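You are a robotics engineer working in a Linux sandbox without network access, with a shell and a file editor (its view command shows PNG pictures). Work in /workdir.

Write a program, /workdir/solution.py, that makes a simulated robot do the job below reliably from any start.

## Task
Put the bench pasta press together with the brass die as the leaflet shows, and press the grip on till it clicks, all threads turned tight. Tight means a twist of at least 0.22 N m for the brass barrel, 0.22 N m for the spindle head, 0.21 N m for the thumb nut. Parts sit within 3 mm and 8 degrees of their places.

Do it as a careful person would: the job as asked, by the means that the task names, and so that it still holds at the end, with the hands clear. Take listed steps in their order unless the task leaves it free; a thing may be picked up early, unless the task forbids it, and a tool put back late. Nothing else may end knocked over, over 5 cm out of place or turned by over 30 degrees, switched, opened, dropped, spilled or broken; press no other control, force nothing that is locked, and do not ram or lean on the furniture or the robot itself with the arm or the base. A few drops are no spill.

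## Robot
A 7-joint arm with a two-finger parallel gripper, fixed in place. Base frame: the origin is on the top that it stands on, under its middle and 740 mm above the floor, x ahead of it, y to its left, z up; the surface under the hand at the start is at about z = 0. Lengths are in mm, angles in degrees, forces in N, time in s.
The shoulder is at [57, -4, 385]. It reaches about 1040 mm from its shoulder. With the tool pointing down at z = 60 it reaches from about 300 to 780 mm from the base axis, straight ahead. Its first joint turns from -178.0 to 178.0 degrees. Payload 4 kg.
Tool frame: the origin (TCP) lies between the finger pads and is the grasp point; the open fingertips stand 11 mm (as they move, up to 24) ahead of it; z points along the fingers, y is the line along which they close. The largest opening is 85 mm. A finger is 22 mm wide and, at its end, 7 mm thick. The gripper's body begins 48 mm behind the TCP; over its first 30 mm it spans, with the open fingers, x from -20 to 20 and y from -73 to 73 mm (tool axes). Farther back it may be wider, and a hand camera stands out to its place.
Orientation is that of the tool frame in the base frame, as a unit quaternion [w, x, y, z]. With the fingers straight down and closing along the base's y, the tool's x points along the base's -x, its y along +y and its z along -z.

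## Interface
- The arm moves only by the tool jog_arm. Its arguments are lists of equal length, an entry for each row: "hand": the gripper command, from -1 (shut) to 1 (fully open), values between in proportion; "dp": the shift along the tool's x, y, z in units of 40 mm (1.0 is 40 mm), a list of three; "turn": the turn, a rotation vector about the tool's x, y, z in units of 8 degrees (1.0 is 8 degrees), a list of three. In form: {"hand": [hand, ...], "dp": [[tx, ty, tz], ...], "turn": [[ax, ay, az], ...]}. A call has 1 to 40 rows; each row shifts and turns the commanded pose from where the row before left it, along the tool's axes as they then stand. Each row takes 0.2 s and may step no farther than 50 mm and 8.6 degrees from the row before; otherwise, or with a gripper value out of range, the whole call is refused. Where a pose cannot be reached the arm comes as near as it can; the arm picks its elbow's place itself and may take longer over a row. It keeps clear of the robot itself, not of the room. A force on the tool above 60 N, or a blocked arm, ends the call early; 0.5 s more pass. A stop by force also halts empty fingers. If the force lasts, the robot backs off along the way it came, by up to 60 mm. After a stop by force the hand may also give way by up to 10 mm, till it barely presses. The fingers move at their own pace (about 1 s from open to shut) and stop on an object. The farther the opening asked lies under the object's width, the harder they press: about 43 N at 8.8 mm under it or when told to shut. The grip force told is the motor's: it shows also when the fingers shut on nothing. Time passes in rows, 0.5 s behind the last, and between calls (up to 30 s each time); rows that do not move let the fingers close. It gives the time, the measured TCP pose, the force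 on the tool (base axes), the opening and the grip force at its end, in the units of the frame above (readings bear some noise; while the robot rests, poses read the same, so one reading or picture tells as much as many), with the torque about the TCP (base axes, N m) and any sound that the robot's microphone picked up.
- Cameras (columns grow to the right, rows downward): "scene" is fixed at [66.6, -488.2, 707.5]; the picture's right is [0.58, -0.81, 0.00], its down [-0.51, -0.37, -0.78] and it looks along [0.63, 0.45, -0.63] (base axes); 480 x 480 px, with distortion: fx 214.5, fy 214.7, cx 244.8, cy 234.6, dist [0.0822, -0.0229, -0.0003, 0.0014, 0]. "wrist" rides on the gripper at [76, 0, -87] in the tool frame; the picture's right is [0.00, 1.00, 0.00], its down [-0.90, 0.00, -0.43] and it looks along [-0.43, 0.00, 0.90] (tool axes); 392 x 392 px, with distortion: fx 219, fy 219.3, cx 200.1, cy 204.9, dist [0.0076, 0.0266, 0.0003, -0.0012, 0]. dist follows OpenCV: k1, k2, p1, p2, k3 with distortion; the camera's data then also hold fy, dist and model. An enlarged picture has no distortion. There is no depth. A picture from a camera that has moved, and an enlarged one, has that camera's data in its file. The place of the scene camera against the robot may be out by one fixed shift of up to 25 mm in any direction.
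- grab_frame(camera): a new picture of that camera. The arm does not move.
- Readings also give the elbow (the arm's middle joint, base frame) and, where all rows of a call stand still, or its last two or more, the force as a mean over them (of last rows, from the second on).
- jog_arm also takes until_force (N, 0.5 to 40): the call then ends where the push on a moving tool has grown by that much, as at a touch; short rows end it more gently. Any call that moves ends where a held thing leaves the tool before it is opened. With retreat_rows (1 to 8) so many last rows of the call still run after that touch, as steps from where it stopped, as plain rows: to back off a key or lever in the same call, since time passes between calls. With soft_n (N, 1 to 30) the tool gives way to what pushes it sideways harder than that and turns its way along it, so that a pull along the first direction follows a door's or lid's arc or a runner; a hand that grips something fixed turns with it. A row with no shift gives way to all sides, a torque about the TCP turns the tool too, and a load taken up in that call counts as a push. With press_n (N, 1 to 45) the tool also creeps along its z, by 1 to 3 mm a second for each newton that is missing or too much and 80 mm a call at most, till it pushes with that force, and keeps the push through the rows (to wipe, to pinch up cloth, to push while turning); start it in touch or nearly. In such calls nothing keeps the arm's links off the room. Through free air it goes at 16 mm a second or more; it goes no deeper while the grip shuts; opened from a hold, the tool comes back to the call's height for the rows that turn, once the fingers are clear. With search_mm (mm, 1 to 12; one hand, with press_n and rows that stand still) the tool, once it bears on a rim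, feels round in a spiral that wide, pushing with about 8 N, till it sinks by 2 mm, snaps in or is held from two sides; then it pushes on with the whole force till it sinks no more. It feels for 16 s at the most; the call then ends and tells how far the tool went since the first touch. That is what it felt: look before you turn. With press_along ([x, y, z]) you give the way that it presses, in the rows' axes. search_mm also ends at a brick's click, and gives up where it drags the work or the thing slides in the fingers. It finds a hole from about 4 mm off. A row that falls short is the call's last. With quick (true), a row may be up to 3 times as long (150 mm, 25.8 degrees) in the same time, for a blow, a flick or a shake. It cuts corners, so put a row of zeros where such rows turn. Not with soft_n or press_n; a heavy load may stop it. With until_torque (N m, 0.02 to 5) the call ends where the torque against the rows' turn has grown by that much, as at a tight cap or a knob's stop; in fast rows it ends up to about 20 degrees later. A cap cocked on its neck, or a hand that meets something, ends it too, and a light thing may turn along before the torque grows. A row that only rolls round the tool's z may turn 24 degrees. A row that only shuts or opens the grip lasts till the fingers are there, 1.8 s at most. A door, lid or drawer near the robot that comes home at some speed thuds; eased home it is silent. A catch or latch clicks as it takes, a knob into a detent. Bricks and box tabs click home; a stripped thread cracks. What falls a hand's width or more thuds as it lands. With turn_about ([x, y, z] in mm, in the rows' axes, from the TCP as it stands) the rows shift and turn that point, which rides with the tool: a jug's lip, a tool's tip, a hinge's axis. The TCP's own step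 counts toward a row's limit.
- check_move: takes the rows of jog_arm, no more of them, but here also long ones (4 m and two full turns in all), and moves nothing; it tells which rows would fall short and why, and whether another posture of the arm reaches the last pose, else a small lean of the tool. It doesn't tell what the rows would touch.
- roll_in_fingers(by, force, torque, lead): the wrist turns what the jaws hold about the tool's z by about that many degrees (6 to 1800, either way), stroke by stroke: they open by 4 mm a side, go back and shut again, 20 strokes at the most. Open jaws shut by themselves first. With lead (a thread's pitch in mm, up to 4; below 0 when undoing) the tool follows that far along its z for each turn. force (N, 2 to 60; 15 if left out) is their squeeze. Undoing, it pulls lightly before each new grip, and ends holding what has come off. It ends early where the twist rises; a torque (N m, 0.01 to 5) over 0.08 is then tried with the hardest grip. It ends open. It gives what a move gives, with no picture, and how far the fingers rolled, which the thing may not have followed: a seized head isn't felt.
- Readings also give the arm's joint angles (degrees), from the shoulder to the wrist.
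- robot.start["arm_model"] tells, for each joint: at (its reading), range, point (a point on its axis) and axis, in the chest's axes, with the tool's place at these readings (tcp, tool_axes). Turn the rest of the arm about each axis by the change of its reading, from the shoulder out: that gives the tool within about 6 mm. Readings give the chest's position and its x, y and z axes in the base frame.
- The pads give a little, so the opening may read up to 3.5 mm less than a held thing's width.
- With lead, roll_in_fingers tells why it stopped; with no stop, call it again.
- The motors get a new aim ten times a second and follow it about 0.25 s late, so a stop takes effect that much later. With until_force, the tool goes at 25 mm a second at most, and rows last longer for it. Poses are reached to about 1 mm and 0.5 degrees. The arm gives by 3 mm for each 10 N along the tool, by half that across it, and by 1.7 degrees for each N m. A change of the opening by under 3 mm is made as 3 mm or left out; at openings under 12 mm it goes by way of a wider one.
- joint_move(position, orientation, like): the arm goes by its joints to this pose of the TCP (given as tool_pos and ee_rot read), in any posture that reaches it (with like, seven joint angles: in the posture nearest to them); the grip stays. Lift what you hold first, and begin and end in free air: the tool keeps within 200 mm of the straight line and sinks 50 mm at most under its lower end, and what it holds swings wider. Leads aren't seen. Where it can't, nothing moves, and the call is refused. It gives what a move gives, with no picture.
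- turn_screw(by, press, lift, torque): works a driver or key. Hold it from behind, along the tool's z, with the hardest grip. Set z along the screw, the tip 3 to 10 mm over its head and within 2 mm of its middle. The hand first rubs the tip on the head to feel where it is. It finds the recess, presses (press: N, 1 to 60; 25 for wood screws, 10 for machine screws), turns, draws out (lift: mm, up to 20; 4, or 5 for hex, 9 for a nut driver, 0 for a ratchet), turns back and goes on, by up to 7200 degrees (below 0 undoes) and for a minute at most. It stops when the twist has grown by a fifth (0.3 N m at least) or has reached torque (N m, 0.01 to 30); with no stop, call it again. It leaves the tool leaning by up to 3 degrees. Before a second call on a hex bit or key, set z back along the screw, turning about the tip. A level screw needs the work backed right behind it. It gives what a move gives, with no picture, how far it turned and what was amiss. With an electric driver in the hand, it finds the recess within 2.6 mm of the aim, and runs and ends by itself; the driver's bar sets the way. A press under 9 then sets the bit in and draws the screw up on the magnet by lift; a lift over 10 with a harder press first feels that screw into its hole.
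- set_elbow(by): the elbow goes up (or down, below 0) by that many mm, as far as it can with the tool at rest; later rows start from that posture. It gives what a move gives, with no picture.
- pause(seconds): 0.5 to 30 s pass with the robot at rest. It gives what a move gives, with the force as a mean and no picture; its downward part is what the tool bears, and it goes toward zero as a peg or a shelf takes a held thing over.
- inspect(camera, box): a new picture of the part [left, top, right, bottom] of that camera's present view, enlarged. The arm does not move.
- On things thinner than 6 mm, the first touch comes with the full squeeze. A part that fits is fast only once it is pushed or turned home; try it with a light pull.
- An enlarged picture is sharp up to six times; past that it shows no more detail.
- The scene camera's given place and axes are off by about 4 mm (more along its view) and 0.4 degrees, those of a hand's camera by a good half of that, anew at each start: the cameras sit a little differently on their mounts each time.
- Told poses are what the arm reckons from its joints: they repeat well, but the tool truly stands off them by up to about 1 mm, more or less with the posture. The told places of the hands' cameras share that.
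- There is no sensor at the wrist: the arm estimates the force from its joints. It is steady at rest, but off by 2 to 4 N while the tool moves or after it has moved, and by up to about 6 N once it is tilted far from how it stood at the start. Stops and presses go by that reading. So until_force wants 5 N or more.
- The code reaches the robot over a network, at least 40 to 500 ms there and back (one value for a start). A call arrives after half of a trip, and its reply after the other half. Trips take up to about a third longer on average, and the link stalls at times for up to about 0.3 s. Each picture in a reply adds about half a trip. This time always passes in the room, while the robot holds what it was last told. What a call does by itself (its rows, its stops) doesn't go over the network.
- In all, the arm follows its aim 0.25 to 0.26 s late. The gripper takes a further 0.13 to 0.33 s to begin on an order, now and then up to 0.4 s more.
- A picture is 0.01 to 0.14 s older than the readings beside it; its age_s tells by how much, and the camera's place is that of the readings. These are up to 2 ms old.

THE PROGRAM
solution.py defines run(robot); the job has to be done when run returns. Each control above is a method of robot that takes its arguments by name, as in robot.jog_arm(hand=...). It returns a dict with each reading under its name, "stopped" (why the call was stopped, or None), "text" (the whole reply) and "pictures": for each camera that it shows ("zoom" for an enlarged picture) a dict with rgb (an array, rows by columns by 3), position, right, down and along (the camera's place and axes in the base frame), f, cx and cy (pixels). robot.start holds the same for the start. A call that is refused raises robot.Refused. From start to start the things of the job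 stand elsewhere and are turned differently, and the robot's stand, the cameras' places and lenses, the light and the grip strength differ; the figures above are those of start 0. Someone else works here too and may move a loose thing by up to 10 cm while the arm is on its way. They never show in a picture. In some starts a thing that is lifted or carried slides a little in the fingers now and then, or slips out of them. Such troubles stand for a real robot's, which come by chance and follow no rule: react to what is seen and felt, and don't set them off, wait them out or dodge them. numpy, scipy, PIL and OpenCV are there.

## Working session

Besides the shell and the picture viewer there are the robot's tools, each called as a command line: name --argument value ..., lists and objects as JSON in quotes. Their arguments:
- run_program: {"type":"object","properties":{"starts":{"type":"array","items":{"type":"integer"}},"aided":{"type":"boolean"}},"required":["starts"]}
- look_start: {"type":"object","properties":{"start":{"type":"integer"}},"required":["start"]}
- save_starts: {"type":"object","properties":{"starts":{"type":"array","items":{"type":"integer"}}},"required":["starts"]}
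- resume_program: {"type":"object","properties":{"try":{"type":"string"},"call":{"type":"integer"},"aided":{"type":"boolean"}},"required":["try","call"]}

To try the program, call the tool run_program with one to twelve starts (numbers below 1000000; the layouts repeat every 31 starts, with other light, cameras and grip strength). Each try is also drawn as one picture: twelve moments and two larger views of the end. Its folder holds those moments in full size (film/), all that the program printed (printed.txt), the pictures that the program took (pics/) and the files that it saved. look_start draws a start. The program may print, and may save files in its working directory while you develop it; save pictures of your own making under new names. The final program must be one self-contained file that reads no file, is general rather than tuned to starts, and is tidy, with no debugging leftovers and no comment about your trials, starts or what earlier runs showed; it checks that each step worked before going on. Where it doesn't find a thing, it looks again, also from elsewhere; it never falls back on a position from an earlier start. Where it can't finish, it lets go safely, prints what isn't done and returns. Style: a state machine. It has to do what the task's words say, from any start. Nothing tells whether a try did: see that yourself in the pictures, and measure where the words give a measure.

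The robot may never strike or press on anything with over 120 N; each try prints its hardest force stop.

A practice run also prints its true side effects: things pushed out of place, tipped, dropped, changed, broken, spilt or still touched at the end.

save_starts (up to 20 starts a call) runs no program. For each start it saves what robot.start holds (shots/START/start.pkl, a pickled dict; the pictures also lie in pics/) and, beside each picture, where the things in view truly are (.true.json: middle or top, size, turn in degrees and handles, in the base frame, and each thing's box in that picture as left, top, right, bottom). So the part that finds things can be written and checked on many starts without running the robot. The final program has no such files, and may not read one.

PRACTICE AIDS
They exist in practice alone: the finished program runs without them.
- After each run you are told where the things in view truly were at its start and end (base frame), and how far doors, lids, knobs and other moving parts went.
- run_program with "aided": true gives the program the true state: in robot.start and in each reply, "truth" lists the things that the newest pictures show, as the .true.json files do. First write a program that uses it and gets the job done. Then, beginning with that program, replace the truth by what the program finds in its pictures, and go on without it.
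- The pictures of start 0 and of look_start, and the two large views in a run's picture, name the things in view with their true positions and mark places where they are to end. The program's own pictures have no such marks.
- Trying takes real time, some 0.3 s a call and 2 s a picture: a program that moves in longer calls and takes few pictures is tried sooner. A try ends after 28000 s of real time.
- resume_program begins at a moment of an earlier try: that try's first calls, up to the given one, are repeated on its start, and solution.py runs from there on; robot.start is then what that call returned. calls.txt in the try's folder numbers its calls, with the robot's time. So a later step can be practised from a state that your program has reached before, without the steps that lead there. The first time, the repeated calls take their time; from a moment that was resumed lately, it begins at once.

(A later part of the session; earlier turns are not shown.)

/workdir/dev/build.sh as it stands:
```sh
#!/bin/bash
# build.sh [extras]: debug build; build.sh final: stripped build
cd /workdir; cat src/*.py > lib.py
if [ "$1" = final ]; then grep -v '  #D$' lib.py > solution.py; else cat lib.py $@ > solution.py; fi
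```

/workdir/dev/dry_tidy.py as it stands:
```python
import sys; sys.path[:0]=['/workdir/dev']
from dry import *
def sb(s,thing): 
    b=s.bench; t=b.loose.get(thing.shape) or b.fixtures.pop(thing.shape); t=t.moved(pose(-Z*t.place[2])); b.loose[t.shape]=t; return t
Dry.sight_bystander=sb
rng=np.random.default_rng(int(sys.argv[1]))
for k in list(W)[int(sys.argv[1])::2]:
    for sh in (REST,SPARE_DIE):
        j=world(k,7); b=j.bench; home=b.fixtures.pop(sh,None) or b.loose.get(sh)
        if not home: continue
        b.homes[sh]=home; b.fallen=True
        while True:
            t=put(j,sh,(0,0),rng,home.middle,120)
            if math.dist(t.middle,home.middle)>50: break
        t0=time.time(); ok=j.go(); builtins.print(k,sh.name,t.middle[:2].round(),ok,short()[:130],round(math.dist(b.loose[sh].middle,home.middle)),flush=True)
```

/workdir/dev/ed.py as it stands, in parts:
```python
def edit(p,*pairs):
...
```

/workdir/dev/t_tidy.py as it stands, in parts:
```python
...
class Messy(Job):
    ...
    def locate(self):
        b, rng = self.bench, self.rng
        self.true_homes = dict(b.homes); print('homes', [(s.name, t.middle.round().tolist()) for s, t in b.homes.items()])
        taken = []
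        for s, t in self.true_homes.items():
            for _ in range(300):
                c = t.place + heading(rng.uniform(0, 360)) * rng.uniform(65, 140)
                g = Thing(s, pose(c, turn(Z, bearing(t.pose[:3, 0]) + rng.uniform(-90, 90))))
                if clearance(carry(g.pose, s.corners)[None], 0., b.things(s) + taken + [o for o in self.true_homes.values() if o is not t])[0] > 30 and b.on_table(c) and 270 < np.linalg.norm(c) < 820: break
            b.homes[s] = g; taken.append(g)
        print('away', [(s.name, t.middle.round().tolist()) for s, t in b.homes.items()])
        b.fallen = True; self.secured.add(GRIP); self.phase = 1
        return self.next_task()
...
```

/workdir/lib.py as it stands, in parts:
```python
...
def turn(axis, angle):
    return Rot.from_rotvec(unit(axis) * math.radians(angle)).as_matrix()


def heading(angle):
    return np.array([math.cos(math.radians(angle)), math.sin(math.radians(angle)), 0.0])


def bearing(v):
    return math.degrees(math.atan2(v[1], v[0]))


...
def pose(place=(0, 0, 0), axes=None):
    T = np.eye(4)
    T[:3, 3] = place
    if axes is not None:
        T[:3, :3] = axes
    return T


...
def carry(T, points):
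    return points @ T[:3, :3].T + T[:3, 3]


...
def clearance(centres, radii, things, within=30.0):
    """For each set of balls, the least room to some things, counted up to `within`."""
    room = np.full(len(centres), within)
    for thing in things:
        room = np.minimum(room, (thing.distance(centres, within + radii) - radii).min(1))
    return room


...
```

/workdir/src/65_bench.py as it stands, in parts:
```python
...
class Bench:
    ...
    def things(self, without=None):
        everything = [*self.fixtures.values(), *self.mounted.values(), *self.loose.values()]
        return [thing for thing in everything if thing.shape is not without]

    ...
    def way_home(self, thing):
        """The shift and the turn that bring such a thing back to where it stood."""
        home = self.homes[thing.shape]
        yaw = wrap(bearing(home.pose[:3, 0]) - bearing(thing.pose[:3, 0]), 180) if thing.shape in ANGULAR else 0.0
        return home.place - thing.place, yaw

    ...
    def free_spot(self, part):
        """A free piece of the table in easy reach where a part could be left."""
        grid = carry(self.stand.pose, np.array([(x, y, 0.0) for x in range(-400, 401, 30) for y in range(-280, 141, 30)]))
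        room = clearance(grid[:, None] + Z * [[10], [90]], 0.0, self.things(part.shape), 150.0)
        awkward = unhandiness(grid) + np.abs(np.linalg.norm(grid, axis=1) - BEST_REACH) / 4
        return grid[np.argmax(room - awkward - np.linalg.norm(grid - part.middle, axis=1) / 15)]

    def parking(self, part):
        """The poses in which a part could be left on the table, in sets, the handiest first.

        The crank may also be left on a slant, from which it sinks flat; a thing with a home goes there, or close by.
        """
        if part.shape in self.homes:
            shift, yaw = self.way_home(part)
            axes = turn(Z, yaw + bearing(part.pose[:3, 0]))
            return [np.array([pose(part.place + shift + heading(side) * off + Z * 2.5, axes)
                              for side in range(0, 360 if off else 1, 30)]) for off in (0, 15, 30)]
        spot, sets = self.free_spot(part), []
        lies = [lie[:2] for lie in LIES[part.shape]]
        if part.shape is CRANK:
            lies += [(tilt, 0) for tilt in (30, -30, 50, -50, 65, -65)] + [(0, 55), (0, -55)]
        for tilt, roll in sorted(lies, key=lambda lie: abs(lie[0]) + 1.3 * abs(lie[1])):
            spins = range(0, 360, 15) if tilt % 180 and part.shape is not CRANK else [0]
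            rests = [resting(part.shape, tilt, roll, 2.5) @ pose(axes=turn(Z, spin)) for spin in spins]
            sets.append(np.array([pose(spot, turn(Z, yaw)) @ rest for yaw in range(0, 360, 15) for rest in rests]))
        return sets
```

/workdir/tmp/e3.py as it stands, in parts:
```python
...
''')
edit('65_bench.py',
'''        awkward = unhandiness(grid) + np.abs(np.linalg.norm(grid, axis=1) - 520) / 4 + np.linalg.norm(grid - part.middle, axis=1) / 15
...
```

View /workdir/runs/050_start4/film.png

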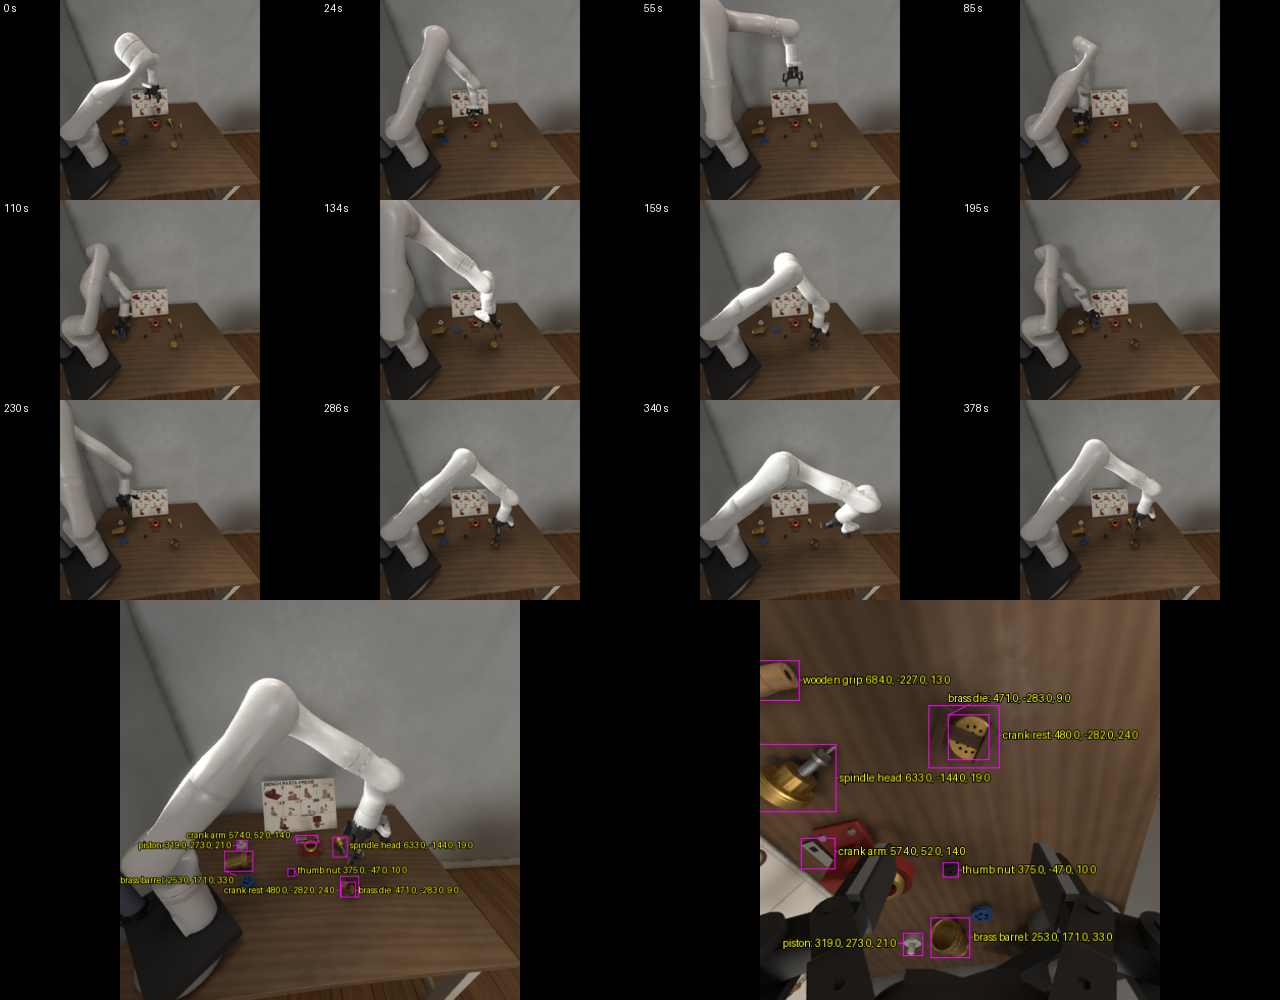

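```bash
cd /workdir && grep -v "^spot\|^rest?" runs/050_start4/log.txt | cut -c1-190 | sed -n 1,90p
```

```text
===== FIND_STAND 0 t 0.0 call 0
===== CALIBRATE 0 t 0.0 call 2
>> 3 joint_move {} 0 5.0 [488.6, -63.2, 470.2] [-0.8, -0.1, -1.3] 0.01 85.3 [-10, 16, -2, 75, 1, 88, 134] {}
>> 5 joint_move {} 0 13.4 [489.0, -63.5, 469.4] [0.4, 0.6, 0.7] 0.04 85.3 [-7, 16, 3, 75, -1, 88, -14] {}
>> 7 joint_move {} 0 16.8 [488.8, -63.5, 169.6] [0.5, 0.7, 2.6] 0.11 85.3 [-8, 35, 0, 107, -1, 38, -14] {}
>> 9 joint_move {} 0 23.8 [489.1, -63.5, 169.6] [-0.1, 0.4, -0.8] 0.13 85.3 [-9, 35, 0, 107, 0, 37, -135] {}
>> 11 joint_move {} 0 36.6 [489.2, -63.6, 169.6] [0.5, 0.1, 1.0] 0.01 85.3 [-10, 35, -2, 107, 2, 37, 103] {}
cal 12 stand score 0.65 len 7827 [ 0.4 -1.1  0.6] [487.6 -62.8  -0. ]
===== SURVEY 0 t 36.6 call 12
>> 13 joint_move {} 0 49.6 [487.6, -62.6, 470.0] [0.5, -0.6, -0.8] 0.02 85.3 [-8, 16, 0, 75, 0, 88, -112] {}
leaflet 14 leaflet score 0.0 len 0 [653.6 177.  133.9]
rest 27 crank rest score 0.0 len 0 [ 569.9 -265.8    6. ]
>> 28 joint_move {} 0 64.4 [487.7, -62.8, 469.6] [-0.1, -0.6, -0.7] -0.05 85.3 [-10, 16, -2, 75, 1, 88, -22] {}
>> 30 joint_move {} 0 71.4 [487.5, -62.7, 470.0] [0.0, 1.3, -1.2] 0.07 85.3 [-9, 16, -1, 76, 0, 88, 98] {}
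===== LOCATE 0 t 71.4 call 31
===== TIDY 0 t 71.4 call 31
>> 32 joint_move {} 0 75.1 [398.6, 22.0, 287.2] [0.5, -0.5, 0.9] 0.09 85.3 [-9, 18, -4, 111, -11, 59, 131] {}
tidy blue die [138.9   4.8  -0. ] 0
>> 42 joint_move {} 0 84.9 [261.8, 81.4, 138.4] [1.4, -1.2, 1.6] -0.02 85.3 [-3, 44, -38, 125, 33, 49, 148] {}
tidy blue die [138.4   4.6  -0. ] 0
===== TAKE 0 t 84.9 call 47
plan PARK 2.3 w 53 open 75.0 lean 30 pitch 30 [ 1.4  0.8 25.3] 1.5 0.0
>> 48 jog_arm {} 3 93.3 [261.9, 81.4, 138.5] [1.5, -1.3, 1.4] 0.0 75.3 [-3, 44, -38, 125, 33, 49, 148] {}
>> 49 joint_move {} 0 94.6 [261.4, 81.1, 198.4] [1.1, -0.3, -1.5] -0.08 75.3 [-8, 36, -45, 123, 26, 58, 154] {}
>> 50 joint_move {} 0 101.5 [258.6, 79.1, 72.9] [-2.1, 0.2, -0.9] 0.15 75.3 [41, 52, 23, 122, -22, 41, 29] {}
confirm 51 blue die score 0.81 len 418 [ 0.2 -0.1  0.2] [-0.1 -0.3 -0. ] 0.81
>> 52 jog_arm {} 1 102.6 [251.3, 73.8, 58.0] [1.1, 0.7, -0.2] 0.08 75.3 [40, 55, 21, 123, -23, 38, 30] {}
>> 53 jog_arm {'until_force': 10} 8 104.8 [234.4, 64.7, 24.9] [1.1, 0.3, 0.7] 0.04 75.3 [38, 60, 18, 125, -27, 30, 33] {}
>> 54 jog_arm {} 3 106.8 [234.5, 64.8, 25.1] [1.3, 0.3, 1.4] 0.03 52.9 [38, 60, 18, 125, -26, 30, 33] {}
>> 55 jog_arm {'until_force': 18} 6 110.2 [234.9, 65.1, 95.3] [0.1, 0.6, -2.4] -0.05 52.9 [42, 48, 24, 128, -21, 39, 29] {}
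held 56 blue die score 0.64 len 284 ([0.64, 0.64, 0.64, 0.32, 0.64], 5) [0.2 0.2] [233.3  64.3  70.2]
===== PARK 0 t 110.2 call 56
>> 57 joint_move {} 0 112.0 [235.2, 64.7, 155.5] [1.8, -0.9, -1.4] -0.1 52.9 [45, 39, 28, 127, -15, 49, 26] {}
>> 58 joint_move {} 0 114.0 [373.1, 69.5, 72.5] [-0.1, -0.8, -0.6] -0.01 52.9 [18, 55, -1, 101, 8, 54, 6] {}
held 59 blue die score 0.7 len 283 ([0.7, 0.7, 0.7, 0.69, 0.7], 5) [0.2 0.1] [371.6  68.7  47.6]
>> 60 jog_arm {'until_force': 10} 7 116.4 [373.5, 70.1, 38.9] [1.0, -1.0, 0.9] 0.07 52.9 [18, 59, 0, 100, 8, 51, 5] {}
>> 61 jog_arm {'until_force': 6} 7 118.8 [373.3, 69.8, 25.3] [0.2, 0.1, 0.6] 0.09 52.9 [18, 61, 0, 100, 8, 50, 5] {'stopped': 'stopped in row 7: the force on the tool changed by as much as w
>> 62 jog_arm {} 3 120.6 [373.3, 69.8, 25.3] [0.3, 0.0, 0.3] 0.07 75.3 [18, 61, 0, 100, 8, 50, 5] {}
>> 63 jog_arm {} 3 121.8 [397.6, 84.2, 72.9] [0.2, -0.5, -1.6] -0.02 75.3 [18, 56, -1, 95, 8, 58, 6] {}
===== TIDY 0 t 121.8 call 63
>> 64 joint_move {} 0 124.2 [439.9, 68.9, 284.5] [0.5, -0.2, -0.1] 0.06 75.3 [10, 26, 1, 97, -3, 68, -7] {}
tidy blue die [ 0.3 -0.5 -0. ] 0
===== TIDY 0 t 124.2 call 69
>> 70 joint_move {} 0 134.2 [412.4, -281.9, 280.9] [-0.3, 1.2, 0.3] -0.01 75.3 [-43, 22, 2, 106, -13, 45, -127] {}
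rest 71 crank rest score 0.0 len 0 [ 569.8 -265.6    6. ]
tidy crank rest [-89.4 -16.2  -0. ] 53
>> 73 joint_move {} 0 137.1 [561.3, -265.6, 153.8] [-0.5, -0.5, 0.5] 0.06 75.3 [-30, 44, 2, 92, -14, 34, -137] {}
rest 74 crank rest score 0.0 len 0 [ 570.4 -265.9    6. ]
tidy crank rest [-89.9 -15.9   0. ] 52
===== TAKE 0 t 137.1 call 75
plan PARK 1.0 w 68 open 85.0 lean 0 pitch 0 [ 0.   0.  20.5] 0.2 0.0
>> 76 jog_arm {} 3 139.7 [560.9, -265.7, 154.0] [-0.8, -0.3, 0.5] 0.05 85.3 [-30, 44, 2, 92, -14, 34, -137] {}
>> 77 joint_move {} 0 142.1 [569.9, -265.7, 75.3] [-0.9, 1.1, -0.1] 0.1 85.3 [-28, 58, 0, 78, 0, 44, -107] {}
confirm 78 crank rest score 0.52 len 534 [ 0.7 -0.8  1.4] [0. 0. 0.] 0.52
>> 79 jog_arm {} 1 143.1 [571.2, -266.8, 58.8] [-0.1, 0.9, 2.3] 0.1 85.3 [-28, 59, 0, 78, -1, 43, -107] {}
>> 80 jog_arm {'until_force': 10} 8 145.3 [571.3, -266.8, 19.9] [0.1, 0.3, 2.1] 0.11 85.3 [-27, 64, 1, 77, -1, 39, -106] {}
>> 81 jog_arm {} 3 147.1 [571.3, -267.1, 21.2] [-0.3, 0.1, 1.3] 0.08 68.0 [-28, 63, 1, 77, -1, 39, -106] {}
>> 82 jog_arm {'until_force': 18} 6 150.5 [570.7, -266.6, 91.2] [1.0, -0.1, -1.7] 0.02 68.0 [-27, 56, 1, 78, -2, 46, -106] {}
held 83 crank rest score 0.63 len 460 ([0.59, 0.62, 0.62, 0.62, 0.63], 5) [0.7 2.2] [ 570.5 -266.2   70.4]
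===== PARK 0 t 150.5 call 83
>> 84 joint_move {} 0 153.6 [481.1, -282.6, 68.4] [-0.3, -0.8, -0.4] 0.16 68.0 [-49, 56, -22, 92, 27, 39, -69] {}
held 85 crank rest score 0.6 len 471 ([0.59, 0.59, 0.59, 0.6, 0.59], 5) [0.6 0.8] [ 480.8 -281.3   48.1]
>> 86 jog_arm {'until_force': 10} 7 156.2 [481.2, -282.9, 39.4] [-0.1, -0.2, 0.1] 0.07 68.0 [-47, 59, -20, 92, 28, 36, -70] {'stopped': 'stopped in row 7: the force on the tool changed by as
>> 87 jog_arm {} 3 157.9 [481.1, -283.1, 39.4] [0.2, -0.7, -0.1] 0.09 85.3 [-47, 59, -21, 91, 28, 37, -69] {}
>> 88 jog_arm {} 3 159.1 [481.5, -285.1, 94.5] [0.4, 0.1, -1.4] 0.02 85.3 [-49, 53, -23, 91, 25, 42, -67] {}
===== TIDY 0 t 159.1 call 88
>> 89 joint_move {} 0 161.7 [480.6, -227.1, 285.1] [1.1, -0.2, -1.3] -0.13 85.3 [-20, 26, 1, 97, 15, 52, -78] {}
rest 90 crank rest score 0.0 len 0 [ 481.2 -281.8    6. ]
tidy crank rest [-0.8  0.  -0. ] 0
===== TIDY 0 t 161.7 call 91
>> 92 joint_move {} 0 166.9 [231.9, 119.3, 287.5] [1.3, 0.4, -0.9] -0.06 85.3 [40, 4, -8, 130, 11, 57, -144] {}
tidy blue die [-139.1   -5.2   -0. ] 0
>> 100 joint_move {} 0 172.8 [371.5, 125.4, 146.5] [-0.4, 0.5, 0.8] 0.02 85.3 [33, 34, 1, 121, 20, 33, -139] {}
tidy blue die [-139.3   -4.9   -0. ] 0
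===== TAKE 0 t 172.8 call 106
plan PARK 3.8 w 53 open 75.0 lean 30 pitch 30 [ 0.   1.6 25.3] 1.8 0.0
>> 107 jog_arm {} 3 184.2 [372.0, 124.4, 147.6] [0.4, 0.1, 0.1] 0.03 75.3 [32, 34, 1, 121, 20, 34, -139] {}
>> 108 joint_move {} 0 185.9 [371.4, 98.3, 73.1] [0.3, 1.3, 0.7] -0.13 75.3 [55, 53, 23, 116, 10, 33, -137] {}
confirm 109 blue die score 0.97 len 327 [-0.   0.2  0.3] [-0.   0.2 -0. ] 0.99
>> 110 jog_arm {} 1 187.0 [371.1, 90.3, 58.2] [0.2, 0.4, 0.6] 0.02 75.3 [54, 56, 23, 116, 10, 30, -137] {}
>> 111 jog_arm {'until_force': 10} 8 189.2 [371.5, 71.3, 24.9] [0.9, 1.6, 2.5] -0.04 75.3 [52, 60, 23, 117, 9, 24, -136] {}
>> 112 jog_arm {} 3 191.2 [371.4, 71.4, 25.1] [0.5, 2.0, 2.8] -0.01 52.4 [52, 60, 23, 117, 9, 24, -136] {}
>> 113 jog_arm {'until_force': 18} 6 194.6 [371.4, 71.9, 94.7] [1.1, 0.4, -1.5] -0.1 52.4 [53, 50, 24, 119, 12, 32, -135] {}
held 114 blue die score 0.89 len 278 ([0.74, 0.87, 0.88, 0.83, 0.89], 5) [2.6 3.7] [371.3  69.   71.8]
===== PARK 0 t 194.6 call 114
>> 115 joint_move {} 0 197.0 [371.0, 72.3, 214.6] [1.6, 1.6, -1.4] -0.16 52.4 [56, 33, 28, 117, 14, 50, -131] {}
>> 116 joint_move {} 0 202.2 [417.2, 328.0, 161.8] [-1.1, 0.2, -0.9] -0.03 52.4 [39, 34, -4, 123, -54, -2, -74] {}
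REFUSED 116 joint_move it found no way there; nothing moved [39, 34, -4, 123, -54, -2, -74] [22, 36, -37, 129, -137, -55, -3] [270. 104. 178.] [417.2, 328.0, 161.8]
REFUSED 116 joint_move it found no way there; nothing moved [39, 34, -4, 123, -54, -2, -74] [31, 35, -20, 126, -95, -29, -39] [423. 243. 161.] [417.2, 328.0, 161.8]
>> 117 joint_move {} 0 204.1 [436.0, 302.5, 165.8] [0.7, 2.7, -0.4] 0.03 52.4 [36, 34, -11, 124, -74, -14, -56] {}
```

```bash
cd /workdir && sed -n 1,75p src/45_space.py && grep -n "REST\b\|SPARE_DIE" src/20_kit.py && grep -n "class Shape" -A48 src/10_shapes.py
```

```text
# ---------------------------------------------------------------- the room that the arm needs

WIDEST = 85.0
PAD_LENGTH = 37.5
PAD_WIDTH = 22.0
LIMB_RADIUS = 55.0
CAMERA_PLACE = np.array([76.0, 0.0, -87.0])


def fingertip(opening):
    """How far the fingertips stand ahead of the TCP at an opening."""
    return math.sqrt(57.15 ** 2 - (opening / 2 - 5.1) ** 2) - 32.8


@cache
def hand_balls(opening):
    """Balls (x, y, z, radius) that fill out the hand and its cameras, in the tool frame."""
    y, tip = opening / 2, fingertip(opening)
    elbow = (57 + opening / 14, -64 - opening / 3.5)
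    fourfold = [((x, y + 3.5, tip - 3), (x, y + 3.5, tip - 34), 3.5) for x in (2.7, 8)] + [
        ((2, y + 8, tip - 11), (2, y + 8, tip - 40), 6),
        ((9, y + 7.6, tip - 43), (9, y + 25, tip - 49), 7),
        ((8, y + 25, tip - 49), (8, *elbow), 7.5),
        ((13, y + 6, tip - 55), (13, 12.7, -80), 7.5),
        ((6, 10, -62), (6, 28, -84), 15)]
    rods = [(np.multiply(a, m), np.multiply(b, m), r) for a, b, r in fourfold
            for m in ((1, 1, 1), (1, -1, 1), (-1, 1, 1), (-1, -1, 1))]
    rods += [((0, 0, -128), (0, 0, -240), 41), ((0, 0, -250), (0, 0, -310), 50),
             ((-25, 0, -112), (25, 0, -112), 16), ((-42, -7, -95), (-42, 7, -95), 16), ((-42, 0, -110), (-42, 0, -112), 19),
             ((78, -10, -99), (78, 10, -99), 21), ((50, 0, -115), (52, 0, -115), 14), ((58, -32, -152), (58, 32, -152), 21)]
    return np.vstack([np.column_stack([np.linspace(a, b, n), np.full(n, r)]) for a, b, r in rods
                      for n in [math.ceil(math.dist(a, b) / max(1.1 * r, 8)) + 1]])


def fingers(tool, opening):
    """The hand as it stands in its own camera's way."""
    y, tip = opening / 2, fingertip(opening)
    knuckle, elbow = np.array([y + 7.6, tip - 47.2]), np.array([57 + opening / 14, -64 - opening / 3.5])
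    solids = [Block((-20, -32, -100), (20, 32, -50))]
    for side in (-1, 1):
        solids += [Block((-11, side * y, tip - PAD_LENGTH), (11, side * (y + 7), tip)),
                   Block((-8, side * (y + 2), tip - 45), (8, side * (y + 14), tip - 6)),
                   Link(knuckle * [side, 1], (side * 12.7, -80), 19.5, 6.5),
                   Link(knuckle * [side, 1], (knuckle + [18, -2]) * [side, 1], 15, 8),
                   Link((knuckle + [18, -2]) * [side, 1], elbow * [side, 1], 15, 8)]
    return Thing(Shape("fingers", "black", *solids), tool)


def clearance(centres, radii, things, within=30.0):
    """For each set of balls, the least room to some things, counted up to `within`."""
    room = np.full(len(centres), within)
    for thing in things:
        room = np.minimum(room, (thing.distance(centres, within + radii) - radii).min(1))
    return room


def place_balls(tools, balls):
    return balls[:, :3] @ tools[:, :3, :3].transpose(0, 2, 1) + tools[:, None, :3, 3]


def hand_room(tools, opening, things, table=True):
    """For each tool pose, the hand's least room to some things and to the table."""
    balls = hand_balls(opening)
    centres = place_balls(np.reshape(tools, (-1, 4, 4)), balls)
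    room = clearance(centres, balls[:, 3], things)
    leeway = np.where(balls[:, 3] < 6.5, 1.5, -3.0)
    return np.minimum(room, (centres[..., 2] - balls[:, 3] + leeway).min(1)) if table else room


def limb_centres(model, q):
    """For each posture, the centres of balls that fill out the elbow and the forearm."""
    joints = model.forward(q)[2]
    return np.stack([joints[:, a] + s * (joints[:, b] - joints[:, a])
                     for a, b, shares in ((1, 3, (0.5, 0.75)), (3, 5, np.linspace(0, 1, 7))) for s in shares], 1)

10:SPARE_DIE = Shape("blue die", "blue", Lathe(DIE_PROFILE))
28:REST = Shape(
118:class Shape:
119-    """The solids of one kind of thing, in its own frame, with its colour."""
120-
121-    def __init__(self, name, colour, *solids):
122-        self.name, self.colour, self.solids = name, colour, solids
123-        self.hulls = [hull for solid in solids if not solid.hollow for hull in solid.hulls()]
124-        self.corners = np.vstack(self.hulls)
125-        self.middle = (self.corners.min(0) + self.corners.max(0)) / 2
126-        self.height = self.corners[:, 2].max()
127-        self.radius = np.linalg.norm(self.corners - self.middle, axis=1).max()
128-
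129-    def distance(self, points):
130-        result = np.inf
131-        for solid in self.solids:
132-            d = solid.distance(points)
133-            result = np.maximum(result, -d) if solid.hollow else np.minimum(result, d)
134-        return result
135-
136-
137-@dataclass(eq=False)
138-class Thing:
139-    """A shape at a pose."""
140-
141-    shape: Shape
142-    pose: np.ndarray
143-
144-    @property
145-    def place(self):
146-        return self.pose[:3, 3]
147-
148-    @property
149-    def axis(self):
150-        return self.pose[:3, 2]
151-
152-    @property
153-    def middle(self):
154-        return carry(self.pose, self.shape.middle)
155-
156-    @property
157-    def bottom(self):
158-        return carry(self.pose, self.shape.corners)[:, 2].min()
159-
160-    def moved(self, motion):
161-        return Thing(self.shape, motion @ self.pose)
162-
163-    def distance(self, points, within=0.0):
164-        """Distances to the surface; those over `within` may come out too small."""
165-        offset = points - self.middle
166-        result = np.sqrt(np.einsum("...i,...i", offset, offset)) - self.shape.radius
```

```bash
cd /workdir && python - <<'E'
import sys; sys.path.insert(0,'dev')
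from ed import edit
edit('65_bench.py',
('''    def parking(self, part):''','''        spot, sets = self.free_spot(part), []'''),
'''    def homing(self, thing):
        """The free poses at and round the place where a thing stood, in sets, the nearest first."""
        shift, yaw = self.way_home(thing)
        axes, sets = turn(Z, yaw + bearing(thing.pose[:3, 0])), []
        for off, sides in ((0, [0]), (15, range(0, 360, 30)), (30, range(0, 360, 30))):
            goals = [pose(thing.place + shift + heading(side) * off + Z * 2.5, axes) for side in sides]
            room = clearance(np.array([carry(goal, thing.shape.corners) for goal in goals]), 0.0, self.things(thing.shape))
            sets.append(np.array(goals)[room > 2])
        return [goals for goals in sets if len(goals)]

    def parking(self, part):
        """The poses in which a part could be left on the table, in sets, the handiest first.

        The crank may also be left on a slant, from which it sinks flat.
        """
        if part.shape in self.homes:
            return self.homing(part)
''')
E
sed -i 's/\[0\] > 30 and b.on_table/[0] > 20 and b.on_table/' dev/t_tidy.py && dev/build.sh dev/t_tidy.py && (python dev/dry_tidy.py 0 > tmp/dt0.txt 2>&1 &  python dev/dry_tidy.py 1 > tmp/dt1.txt 2>&1; wait); cat tmp/dt0.txt tmp/dt1.txt | cut -c1-170 | grep -v True; cat tmp/dt0.txt tmp/dt1.txt | grep -c True; cat tmp/dt0.txt tmp/dt1.txt | awk '$NF>5' | cut -c1-170
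```

```text
19 blue die [173. 143.] False tid giv 55
28 blue die [114. 251.] False tid giv 101
48
2 blue die [177. 216.] True tid [P3.2/50/50] >0 tid 30
8 blue die [ 78. 263.] True tid [P2.4/20/20] >0 tid 30
10 blue die [126. 313.] True tid [P2.7/40/40] >39 tid [P4.3/0/40] >0 tid 30
15 blue die [181. 256.] True tid [P3.0/10/10] >0 tid 30
19 blue die [173. 143.] False tid giv 55
13 blue die [224.  57.] True tid [P3.2/30/30] >0 tid 30
16 blue die [189. 203.] True tid [P3.2/30/30] >0 tid 30
28 blue die [114. 251.] False tid giv 101
1 blue die [207. 227.] True tid [P2.3/20/20] >0 tid 30
5 blue die [204. 191.] True tid [P2.0/20/20] >0 tid 30
9 blue die [190. 238.] True tid [P3.2/50/50] >0 tid 30
14 blue die [-63. 326.] True tid [P2.2/30/30] >0 tid 15
22 blue die [ 85. 265.] True tid [P2.1/20/20] >0 tid 30
27 blue die [212. 194.] True tid [P2.1/20/20] >0 tid 30
```

run_program --starts '[4,1,7,14,19,26]' --aided true

```text
start 4: the program ran to its end; ended at 253 s after 160 calls; force stops 0; side effects: none; picture: runs/051_start4/film.png
truly, at the start (base frame, mm): brass die middle [471.0, -283.0, 9.0], turned -79.0 degrees; piston middle [319.0, 273.0, 21.0], turned 58.0 degrees; crank arm middle [574.0, 52.0, 14.0], turned 140.0 degrees; brass barrel middle [253.0, 171.0, 33.0], turned 142.0 degrees; spindle head middle [633.0, -144.0, 19.0], turned -44.0 degrees; thumb nut middle [375.0, -47.0, 10.0], turned 77.0 degrees; wooden grip middle [684.0, -227.0, 13.0], turned -139.0 degrees; leaflet middle [669.0, 191.0, 133.0], turned -42.0 degrees; crank rest middle [571.0, -266.0, 6.0], turned -45.0 degrees; blue die middle [233.0, 64.0, 9.0], turned -45.0 degrees
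truly, at the end (base frame, mm): brass die middle [471.0, -283.0, 9.0], turned -79.0 degrees; piston middle [319.0, 273.0, 21.0], turned 58.0 degrees; crank arm middle [574.0, 52.0, 14.0], turned 140.0 degrees; brass barrel middle [253.0, 171.0, 33.0], turned 142.0 degrees; spindle head middle [633.0, -144.0, 19.0], turned -44.0 degrees; thumb nut middle [375.0, -47.0, 10.0], turned 77.0 degrees; wooden grip middle [684.0, -227.0, 13.0], turned -139.0 degrees; crank rest middle [572.0, -269.0, 6.0], turned -44.0 degrees
homes [('blue die', [232.0, 65.0, 9.0]), ('crank rest', [570.0, -266.0, 6.0])]
away [('blue die', [323.0, 70.0, 9.0]), ('crank rest', [486.0, -170.0, 6.0])]
phase 2 at 156 detours 4
The press is together: its threads are tight and the grip has clicked on.

start 1: the program ran to its end; ended at 259 s after 155 calls; force stops 0; side effects: none; picture: runs/051_start1/film.png
truly, at the start (base frame, mm): brass die middle [282.0, 270.0, 9.0], turned -134.0 degrees; piston middle [148.0, 403.0, 21.0], turned -80.0 degrees; crank arm middle [541.0, 183.0, 14.0], turned -12.0 degrees; brass barrel middle [354.0, 92.0, 33.0], turned -157.0 degrees; spindle head middle [495.0, 321.0, 19.0], turned 27.0 degrees; thumb nut middle [641.0, 144.0, 10.0], turned -93.0 degrees; wooden grip middle [750.0, 199.0, 13.0], turned 145.0 degrees; leaflet middle [370.0, 574.0, 133.0], turned -4.0 degrees; blue die middle [120.0, 210.0, 9.0], turned 0.0 degrees
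truly, at the end (base frame, mm): brass die middle [282.0, 270.0, 9.0], turned -134.0 degrees; piston middle [148.0, 403.0, 21.0], turned -80.0 degrees; crank arm middle [541.0, 183.0, 14.0], turned -12.0 degrees; brass barrel middle [354.0, 92.0, 33.0], turned -157.0 degrees; spindle head middle [495.0, 321.0, 19.0], turned 27.0 degrees; thumb nut middle [641.0, 144.0, 10.0], turned -93.0 degrees; wooden grip middle [750.0, 199.0, 13.0], turned 145.0 degrees; crank rest middle [607.0, 214.0, 11.0], turned 7.0 degrees
homes [('blue die', [118.0, 212.0, 9.0]), ('crank rest', [606.0, 214.0, 6.0])]
away [('blue die', [153.0, 308.0, 9.0]), ('crank rest', [622.0, 353.0, 6.0])]
phase 2 at 158 detours 4
The press is together: its threads are tight and the grip has clicked on.

start 7: the program ran to its end; ended at 283 s after 154 calls; force stops 0; side effects: none; picture: runs/051_start7/film.png
truly, at the start (base frame, mm): brass die middle [748.0, 319.0, 9.0], turned -180.0 degrees; piston middle [638.0, 104.0, 21.0], turned -51.0 degrees; crank arm middle [458.0, -37.0, 14.0], turned -72.0 degrees; brass barrel middle [710.0, 197.0, 33.0], turned 36.0 degrees; spindle head middle [483.0, 244.0, 19.0], turned 113.0 degrees; thumb nut middle [234.0, 105.0, 10.0], turned 26.0 degrees; wooden grip middle [402.0, -166.0, 13.0], turned -151.0 degrees; blue die middle [629.0, 332.0, 9.0], turned -135.0 degrees
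truly, at the end (base frame, mm): piston middle [638.0, 104.0, 21.0], turned -51.0 degrees; crank arm middle [458.0, -37.0, 14.0], turned -72.0 degrees; brass barrel middle [710.0, 197.0, 33.0], turned 36.0 degrees; spindle head middle [483.0, 244.0, 19.0], turned 113.0 degrees; thumb nut middle [234.0, 105.0, 10.0], turned 26.0 degrees; wooden grip middle [402.0, -166.0, 13.0], turned -151.0 degrees; crank rest middle [369.0, -72.0, 6.0], turned -119.0 degrees
homes [('blue die', [631.0, 331.0, 9.0]), ('crank rest', [368.0, -73.0, 6.0])]
away [('blue die', [526.0, 400.0, 9.0]), ('crank rest', [283.0, -121.0, 6.0])]
phase 2 at 178 detours 4
The press is together: its threads are tight and the grip has clicked on.

start 14: the program ran to its end; ended at 234 s after 114 calls; force stops 0; side effects: bp rest was pushed out of place; bp other die was pushed out of place; picture: runs/051_start14/film.png
truly, at the start (base frame, mm): brass die middle [93.0, 331.0, 9.0], turned -113.0 degrees; piston middle [-109.0, 458.0, 21.0], turned -127.0 degrees; crank arm middle [244.0, 435.0, 14.0], turned 47.0 degrees; brass barrel middle [-43.0, 366.0, 33.0], turned 167.0 degrees; spindle head middle [116.0, 490.0, 19.0], turned 86.0 degrees; thumb nut middle [336.0, 610.0, 10.0], turned 26.0 degrees; wooden grip middle [409.0, 719.0, 13.0], turned -171.0 degrees; leaflet middle [-103.0, 723.0, 133.0], turned 44.0 degrees; blue die middle [-64.0, 233.0, 9.0], turned 45.0 degrees
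truly, at the end (base frame, mm): brass die middle [93.0, 331.0, 9.0], turned -113.0 degrees; piston middle [-109.0, 458.0, 21.0], turned -127.0 degrees; crank arm middle [244.0, 435.0, 14.0], turned 47.0 degrees; brass barrel middle [-43.0, 366.0, 33.0], turned 167.0 degrees; spindle head middle [116.0, 490.0, 19.0], turned 86.0 degrees; thumb nut middle [336.0, 610.0, 10.0], turned 26.0 degrees; wooden grip middle [409.0, 719.0, 13.0], turned -171.0 degrees; blue die middle [-121.0, 297.0, 9.0], turned 45.0 degrees; leaflet middle [-103.0, 723.0, 133.0], turned 44.0 degrees; crank rest middle [212.0, 520.0, 6.0], turned -4.0 degrees
homes [('blue die', [-64.0, 233.0, 9.0]), ('crank rest', [266.0, 570.0, 6.0])]
away [('blue die', [-122.0, 296.0, 9.0]), ('crank rest', [212.0, 519.0, 6.0])]
phase 2 at 194 detours 4
Not done: brass die, brass barrel, piston, spindle head, crank arm, thumb nut; the blue die is out of place.

start 19: the program ran to its end; ended at 105 s after 49 calls; force stops 0; side effects: none; picture: runs/051_start19/film.png
truly, at the start (base frame, mm): brass die middle [108.0, 317.0, 9.0], turned -95.0 degrees; piston middle [344.0, 159.0, 21.0], turned 115.0 degrees; crank arm middle [619.0, 274.0, 14.0], turned -90.0 degrees; brass barrel middle [222.0, 265.0, 33.0], turned 16.0 degrees; spindle head middle [556.0, 343.0, 19.0], turned 77.0 degrees; thumb nut middle [487.0, 239.0, 10.0], turned -166.0 degrees; wooden grip middle [494.0, 163.0, 13.0], turned 150.0 degrees; leaflet middle [346.0, 548.0, 133.0], turned -5.0 degrees; crank rest middle [592.0, 165.0, 6.0], turned 0.0 degrees
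truly, at the end (base frame, mm): brass die middle [108.0, 317.0, 9.0], turned -95.0 degrees; piston middle [344.0, 159.0, 21.0], turned 115.0 degrees; crank arm middle [619.0, 274.0, 14.0], turned -90.0 degrees; brass barrel middle [222.0, 265.0, 33.0], turned 16.0 degrees; spindle head middle [556.0, 343.0, 19.0], turned 77.0 degrees; thumb nut middle [487.0, 239.0, 10.0], turned -166.0 degrees; wooden grip middle [494.0, 163.0, 13.0], turned 150.0 degrees; blue die middle [120.0, 160.0, 9.0], turned 0.0 degrees; leaflet middle [346.0, 548.0, 133.0], turned -5.0 degrees
homes [('blue die', [121.0, 161.0, 9.0]), ('crank rest', [593.0, 164.0, 6.0])]
away [('blue die', [239.0, 183.0, 9.0]), ('crank rest', [586.0, 63.0, 6.0])]
Not done: brass die, brass barrel, piston, spindle head, crank arm, thumb nut; the blue die is out of place.

start 26: the program ran to its end; ended at 165 s after 104 calls; force stops 0; side effects: none; picture: runs/051_start26/film.png
truly, at the start (base frame, mm): brass die middle [382.0, 140.0, 9.0], turned -9.0 degrees; piston middle [195.0, 358.0, 21.0], turned -57.0 degrees; crank arm middle [670.0, 94.0, 14.0], turned 179.0 degrees; brass barrel middle [230.0, 174.0, 33.0], turned -33.0 degrees; spindle head middle [732.0, 290.0, 19.0], turned 10.0 degrees; thumb nut middle [571.0, 271.0, 10.0], turned -22.0 degrees; wooden grip middle [486.0, 292.0, 13.0], turned -99.0 degrees; crank rest middle [542.0, 165.0, 6.0], turned 0.0 degrees
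truly, at the end (base frame, mm): brass die middle [382.0, 140.0, 9.0], turned -9.0 degrees; piston middle [195.0, 358.0, 21.0], turned -57.0 degrees; crank arm middle [670.0, 94.0, 14.0], turned 179.0 degrees; brass barrel middle [230.0, 174.0, 33.0], turned -33.0 degrees; spindle head middle [732.0, 290.0, 19.0], turned 10.0 degrees; thumb nut middle [571.0, 271.0, 10.0], turned -22.0 degrees; wooden grip middle [486.0, 292.0, 13.0], turned -99.0 degrees; crank rest middle [541.0, 163.0, 6.0], turned 1.0 degrees; leaflet middle [334.0, 559.0, 133.0], turned 2.0 degrees
homes [('crank rest', [541.0, 163.0, 6.0])]
away [('crank rest', [535.0, 89.0, 6.0])]
83 46 TIDY the crank rest is not where it stood
phase 2 at 121 detours 3
127 79 TIDY the crank rest is not where it stood
The press is together: its threads are tight and the grip has clicked on.
```

```bash
cd /workdir && dev/build.sh && (python dev/dry.py all 0 > tmp/d0.txt 2>&1 &  python dev/dry.py all 1 > tmp/d1.txt 2>&1; wait); cat tmp/d0.txt tmp/d1.txt | grep -c True; cat tmp/d0.txt tmp/d1.txt | grep -v True | cut -c1-200; cat tmp/d0.txt tmp/d1.txt | grep '!' | cut -c1-200
```

```text
Still running in the background as job /tmp/bash_jobs.1000/4ddb73085cc2 (pid 10954).
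```

run_program --starts '[190,180,189,168,175,184]'

```text
start 190: the program ran to its end; ended at 1403 s after 458 calls; force stops 0; side effects: none; picture: runs/052_start190/film.png
truly, at the start (base frame, mm): brass die middle [471.0, -283.0, 9.0], turned -79.0 degrees; piston middle [319.0, 273.0, 21.0], turned 58.0 degrees; crank arm middle [574.0, 52.0, 14.0], turned 140.0 degrees; brass barrel middle [253.0, 171.0, 33.0], turned 142.0 degrees; spindle head middle [633.0, -144.0, 19.0], turned -44.0 degrees; thumb nut middle [375.0, -47.0, 10.0], turned 77.0 degrees; wooden grip middle [684.0, -227.0, 13.0], turned -139.0 degrees; leaflet middle [669.0, 191.0, 133.0], turned -42.0 degrees; crank rest middle [571.0, -266.0, 6.0], turned -45.0 degrees; blue die middle [233.0, 64.0, 9.0], turned -45.0 degrees
truly, at the end (base frame, mm): crank arm middle [508.0, -100.0, 258.0], turned -61.0 degrees; brass barrel middle [488.0, -64.0, 138.0], turned -102.0 degrees; spindle head middle [488.0, -64.0, 220.0], turned 30.0 degrees; thumb nut middle [488.0, -64.0, 264.0], turned 61.0 degrees; wooden grip middle [531.0, -140.0, 280.0], turned -129.0 degrees; crank rest middle [571.0, -266.0, 6.0], turned -45.0 degrees
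791 265 MOUNT the arm was stopped on its way: the held thing left the tool; the commanded pose is now the measured one
1387 453 TIDY the crank rest is not where it stood
The press is together: its threads are tight and the grip has clicked on.

start 180: the program ran to its end; ended at 1354 s after 450 calls; force stops 0; side effects: none; picture: runs/052_start180/film.png
truly, at the start (base frame, mm): brass die middle [216.0, 339.0, 9.0], turned -122.0 degrees; piston middle [311.0, -105.0, 21.0], turned 141.0 degrees; crank arm middle [568.0, -133.0, 14.0], turned 45.0 degrees; brass barrel middle [362.0, -7.0, 33.0], turned 84.0 degrees; spindle head middle [440.0, -103.0, 19.0], turned -147.0 degrees; thumb nut middle [618.0, -267.0, 10.0], turned -31.0 degrees; wooden grip middle [713.0, -249.0, 13.0], turned 132.0 degrees; leaflet middle [558.0, 284.0, 133.0], turned -47.0 degrees
truly, at the end (base frame, mm): crank arm middle [417.0, -35.0, 258.0], turned -91.0 degrees; brass barrel middle [417.0, 7.0, 138.0], turned 162.0 degrees; spindle head middle [417.0, 7.0, 220.0], turned 90.0 degrees; thumb nut middle [417.0, 7.0, 264.0], turned -103.0 degrees; wooden grip middle [417.0, -81.0, 280.0], turned -113.0 degrees; crank rest middle [500.0, -196.0, 6.0], turned -45.0 degrees
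405 140 TAKE the piston has left the fingers
836 296 MOUNT the arm was stopped on its way: the held thing left the tool; the commanded pose is now the measured one
The press is together: its threads are tight and the grip has clicked on.

start 189: the program ran to its end; ended at 1202 s after 425 calls; force stops 0; side effects: none; picture: runs/052_start189/film.png
truly, at the start (base frame, mm): brass die middle [287.0, 303.0, 9.0], turned -22.0 degrees; piston middle [120.0, 325.0, 21.0], turned -11.0 degrees; crank arm middle [759.0, 103.0, 14.0], turned -63.0 degrees; brass barrel middle [470.0, 208.0, 33.0], turned 127.0 degrees; spindle head middle [555.0, 392.0, 19.0], turned 122.0 degrees; thumb nut middle [609.0, 319.0, 10.0], turned -60.0 degrees; wooden grip middle [681.0, 292.0, 13.0], turned -46.0 degrees; leaflet middle [356.0, 560.0, 133.0], turned 2.0 degrees; blue die middle [170.0, 160.0, 9.0], turned 0.0 degrees
truly, at the end (base frame, mm): crank arm middle [471.0, 222.0, 258.0], turned -42.0 degrees; brass barrel middle [440.0, 250.0, 138.0], turned -88.0 degrees; spindle head middle [440.0, 250.0, 220.0], turned 48.0 degrees; thumb nut middle [440.0, 250.0, 264.0], turned -113.0 degrees; wooden grip middle [505.0, 191.0, 280.0], turned -77.0 degrees; crank rest middle [642.0, 165.0, 6.0], turned 0.0 degrees
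170 88 MOUNT the brass barrel did not go on
The press is together: its threads are tight and the grip has clicked on.

start 168: the program ran to its end; ended at 1236 s after 477 calls; force stops 0; side effects: none; picture: runs/052_start168/film.png
truly, at the start (base frame, mm): brass die middle [340.0, 154.0, 9.0], turned 4.0 degrees; piston middle [220.0, 204.0, 21.0], turned 0.0 degrees; crank arm middle [624.0, 235.0, 14.0], turned 166.0 degrees; brass barrel middle [317.0, 6.0, 33.0], turned 68.0 degrees; spindle head middle [679.0, 358.0, 19.0], turned -154.0 degrees; thumb nut middle [499.0, 161.0, 10.0], turned 174.0 degrees; wooden grip middle [761.0, 161.0, 13.0], turned 89.0 degrees; crank rest middle [592.0, 115.0, 6.0], turned 0.0 degrees
truly, at the end (base frame, mm): crank arm middle [431.0, 210.0, 258.0], turned 14.0 degrees; brass barrel middle [390.0, 200.0, 138.0], turned 101.0 degrees; spindle head middle [390.0, 200.0, 220.0], turned -75.0 degrees; thumb nut middle [390.0, 200.0, 264.0], turned -131.0 degrees; wooden grip middle [475.0, 221.0, 280.0], turned 94.0 degrees; crank rest middle [592.0, 115.0, 6.0], turned 0.0 degrees
706 265 TAKE the crank arm has been moved
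1215 456 TIDY the blue die is not where it stood
1220 463 TIDY the blue die is not where it stood
The press is together: its threads are tight and the grip has clicked on.

start 175: the program ran to its end; ended at 1228 s after 417 calls; force stops 0; side effects: none; picture: runs/052_start175/film.png
truly, at the start (base frame, mm): brass die middle [385.0, -47.0, 9.0], turned -157.0 degrees; piston middle [320.0, 234.0, 21.0], turned 6.0 degrees; crank arm middle [528.0, 2.0, 14.0], turned 111.0 degrees; brass barrel middle [120.0, 293.0, 33.0], turned 145.0 degrees; spindle head middle [665.0, -75.0, 19.0], turned -105.0 degrees; thumb nut middle [534.0, -102.0, 10.0], turned -50.0 degrees; wooden grip middle [622.0, -315.0, 13.0], turned 17.0 degrees; crank rest middle [429.0, -196.0, 6.0], turned -45.0 degrees
truly, at the end (base frame, mm): crank arm middle [372.0, -26.0, 258.0], turned -52.0 degrees; brass barrel middle [346.0, 7.0, 138.0], turned -94.0 degrees; spindle head middle [346.0, 7.0, 220.0], turned 38.0 degrees; thumb nut middle [346.0, 7.0, 264.0], turned -73.0 degrees; wooden grip middle [400.0, -62.0, 280.0], turned 75.0 degrees; crank rest middle [429.0, -196.0, 6.0], turned -45.0 degrees
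179 80 MOUNT the arm was stopped on its way: the held thing left the tool; the commanded pose is now the measured one
736 267 TAKE the crank arm has been moved
The press is together: its threads are tight and the grip has clicked on.

start 184: the program ran to its end; ended at 1324 s after 469 calls; force stops 0; side effects: none; picture: runs/052_start184/film.png
truly, at the start (base frame, mm): brass die middle [705.0, -260.0, 9.0], turned 6.0 degrees; piston middle [422.0, -126.0, 21.0], turned -153.0 degrees; crank arm middle [417.0, 19.0, 21.0], turned -109.0 degrees; brass barrel middle [619.0, -368.0, 33.0], turned 100.0 degrees; spindle head middle [554.0, -290.0, 19.0], turned -104.0 degrees; thumb nut middle [630.0, -125.0, 10.0], turned -10.0 degrees; wooden grip middle [466.0, 137.0, 13.0], turned 155.0 degrees; crank rest middle [408.0, 19.0, 6.0], turned 162.0 degrees
truly, at the end (base frame, mm): crank arm middle [477.0, -186.0, 258.0], turned 127.0 degrees; brass barrel middle [502.0, -219.0, 138.0], turned -105.0 degrees; spindle head middle [502.0, -219.0, 220.0], turned 38.0 degrees; thumb nut middle [502.0, -219.0, 264.0], turned -29.0 degrees; wooden grip middle [449.0, -149.0, 280.0], turned 94.0 degrees; leaflet middle [297.0, -377.0, 133.0], turned 134.0 degrees
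446 184 TAKE the spindle head has been moved
The press is together: its threads are tight and the grip has clicked on.
```

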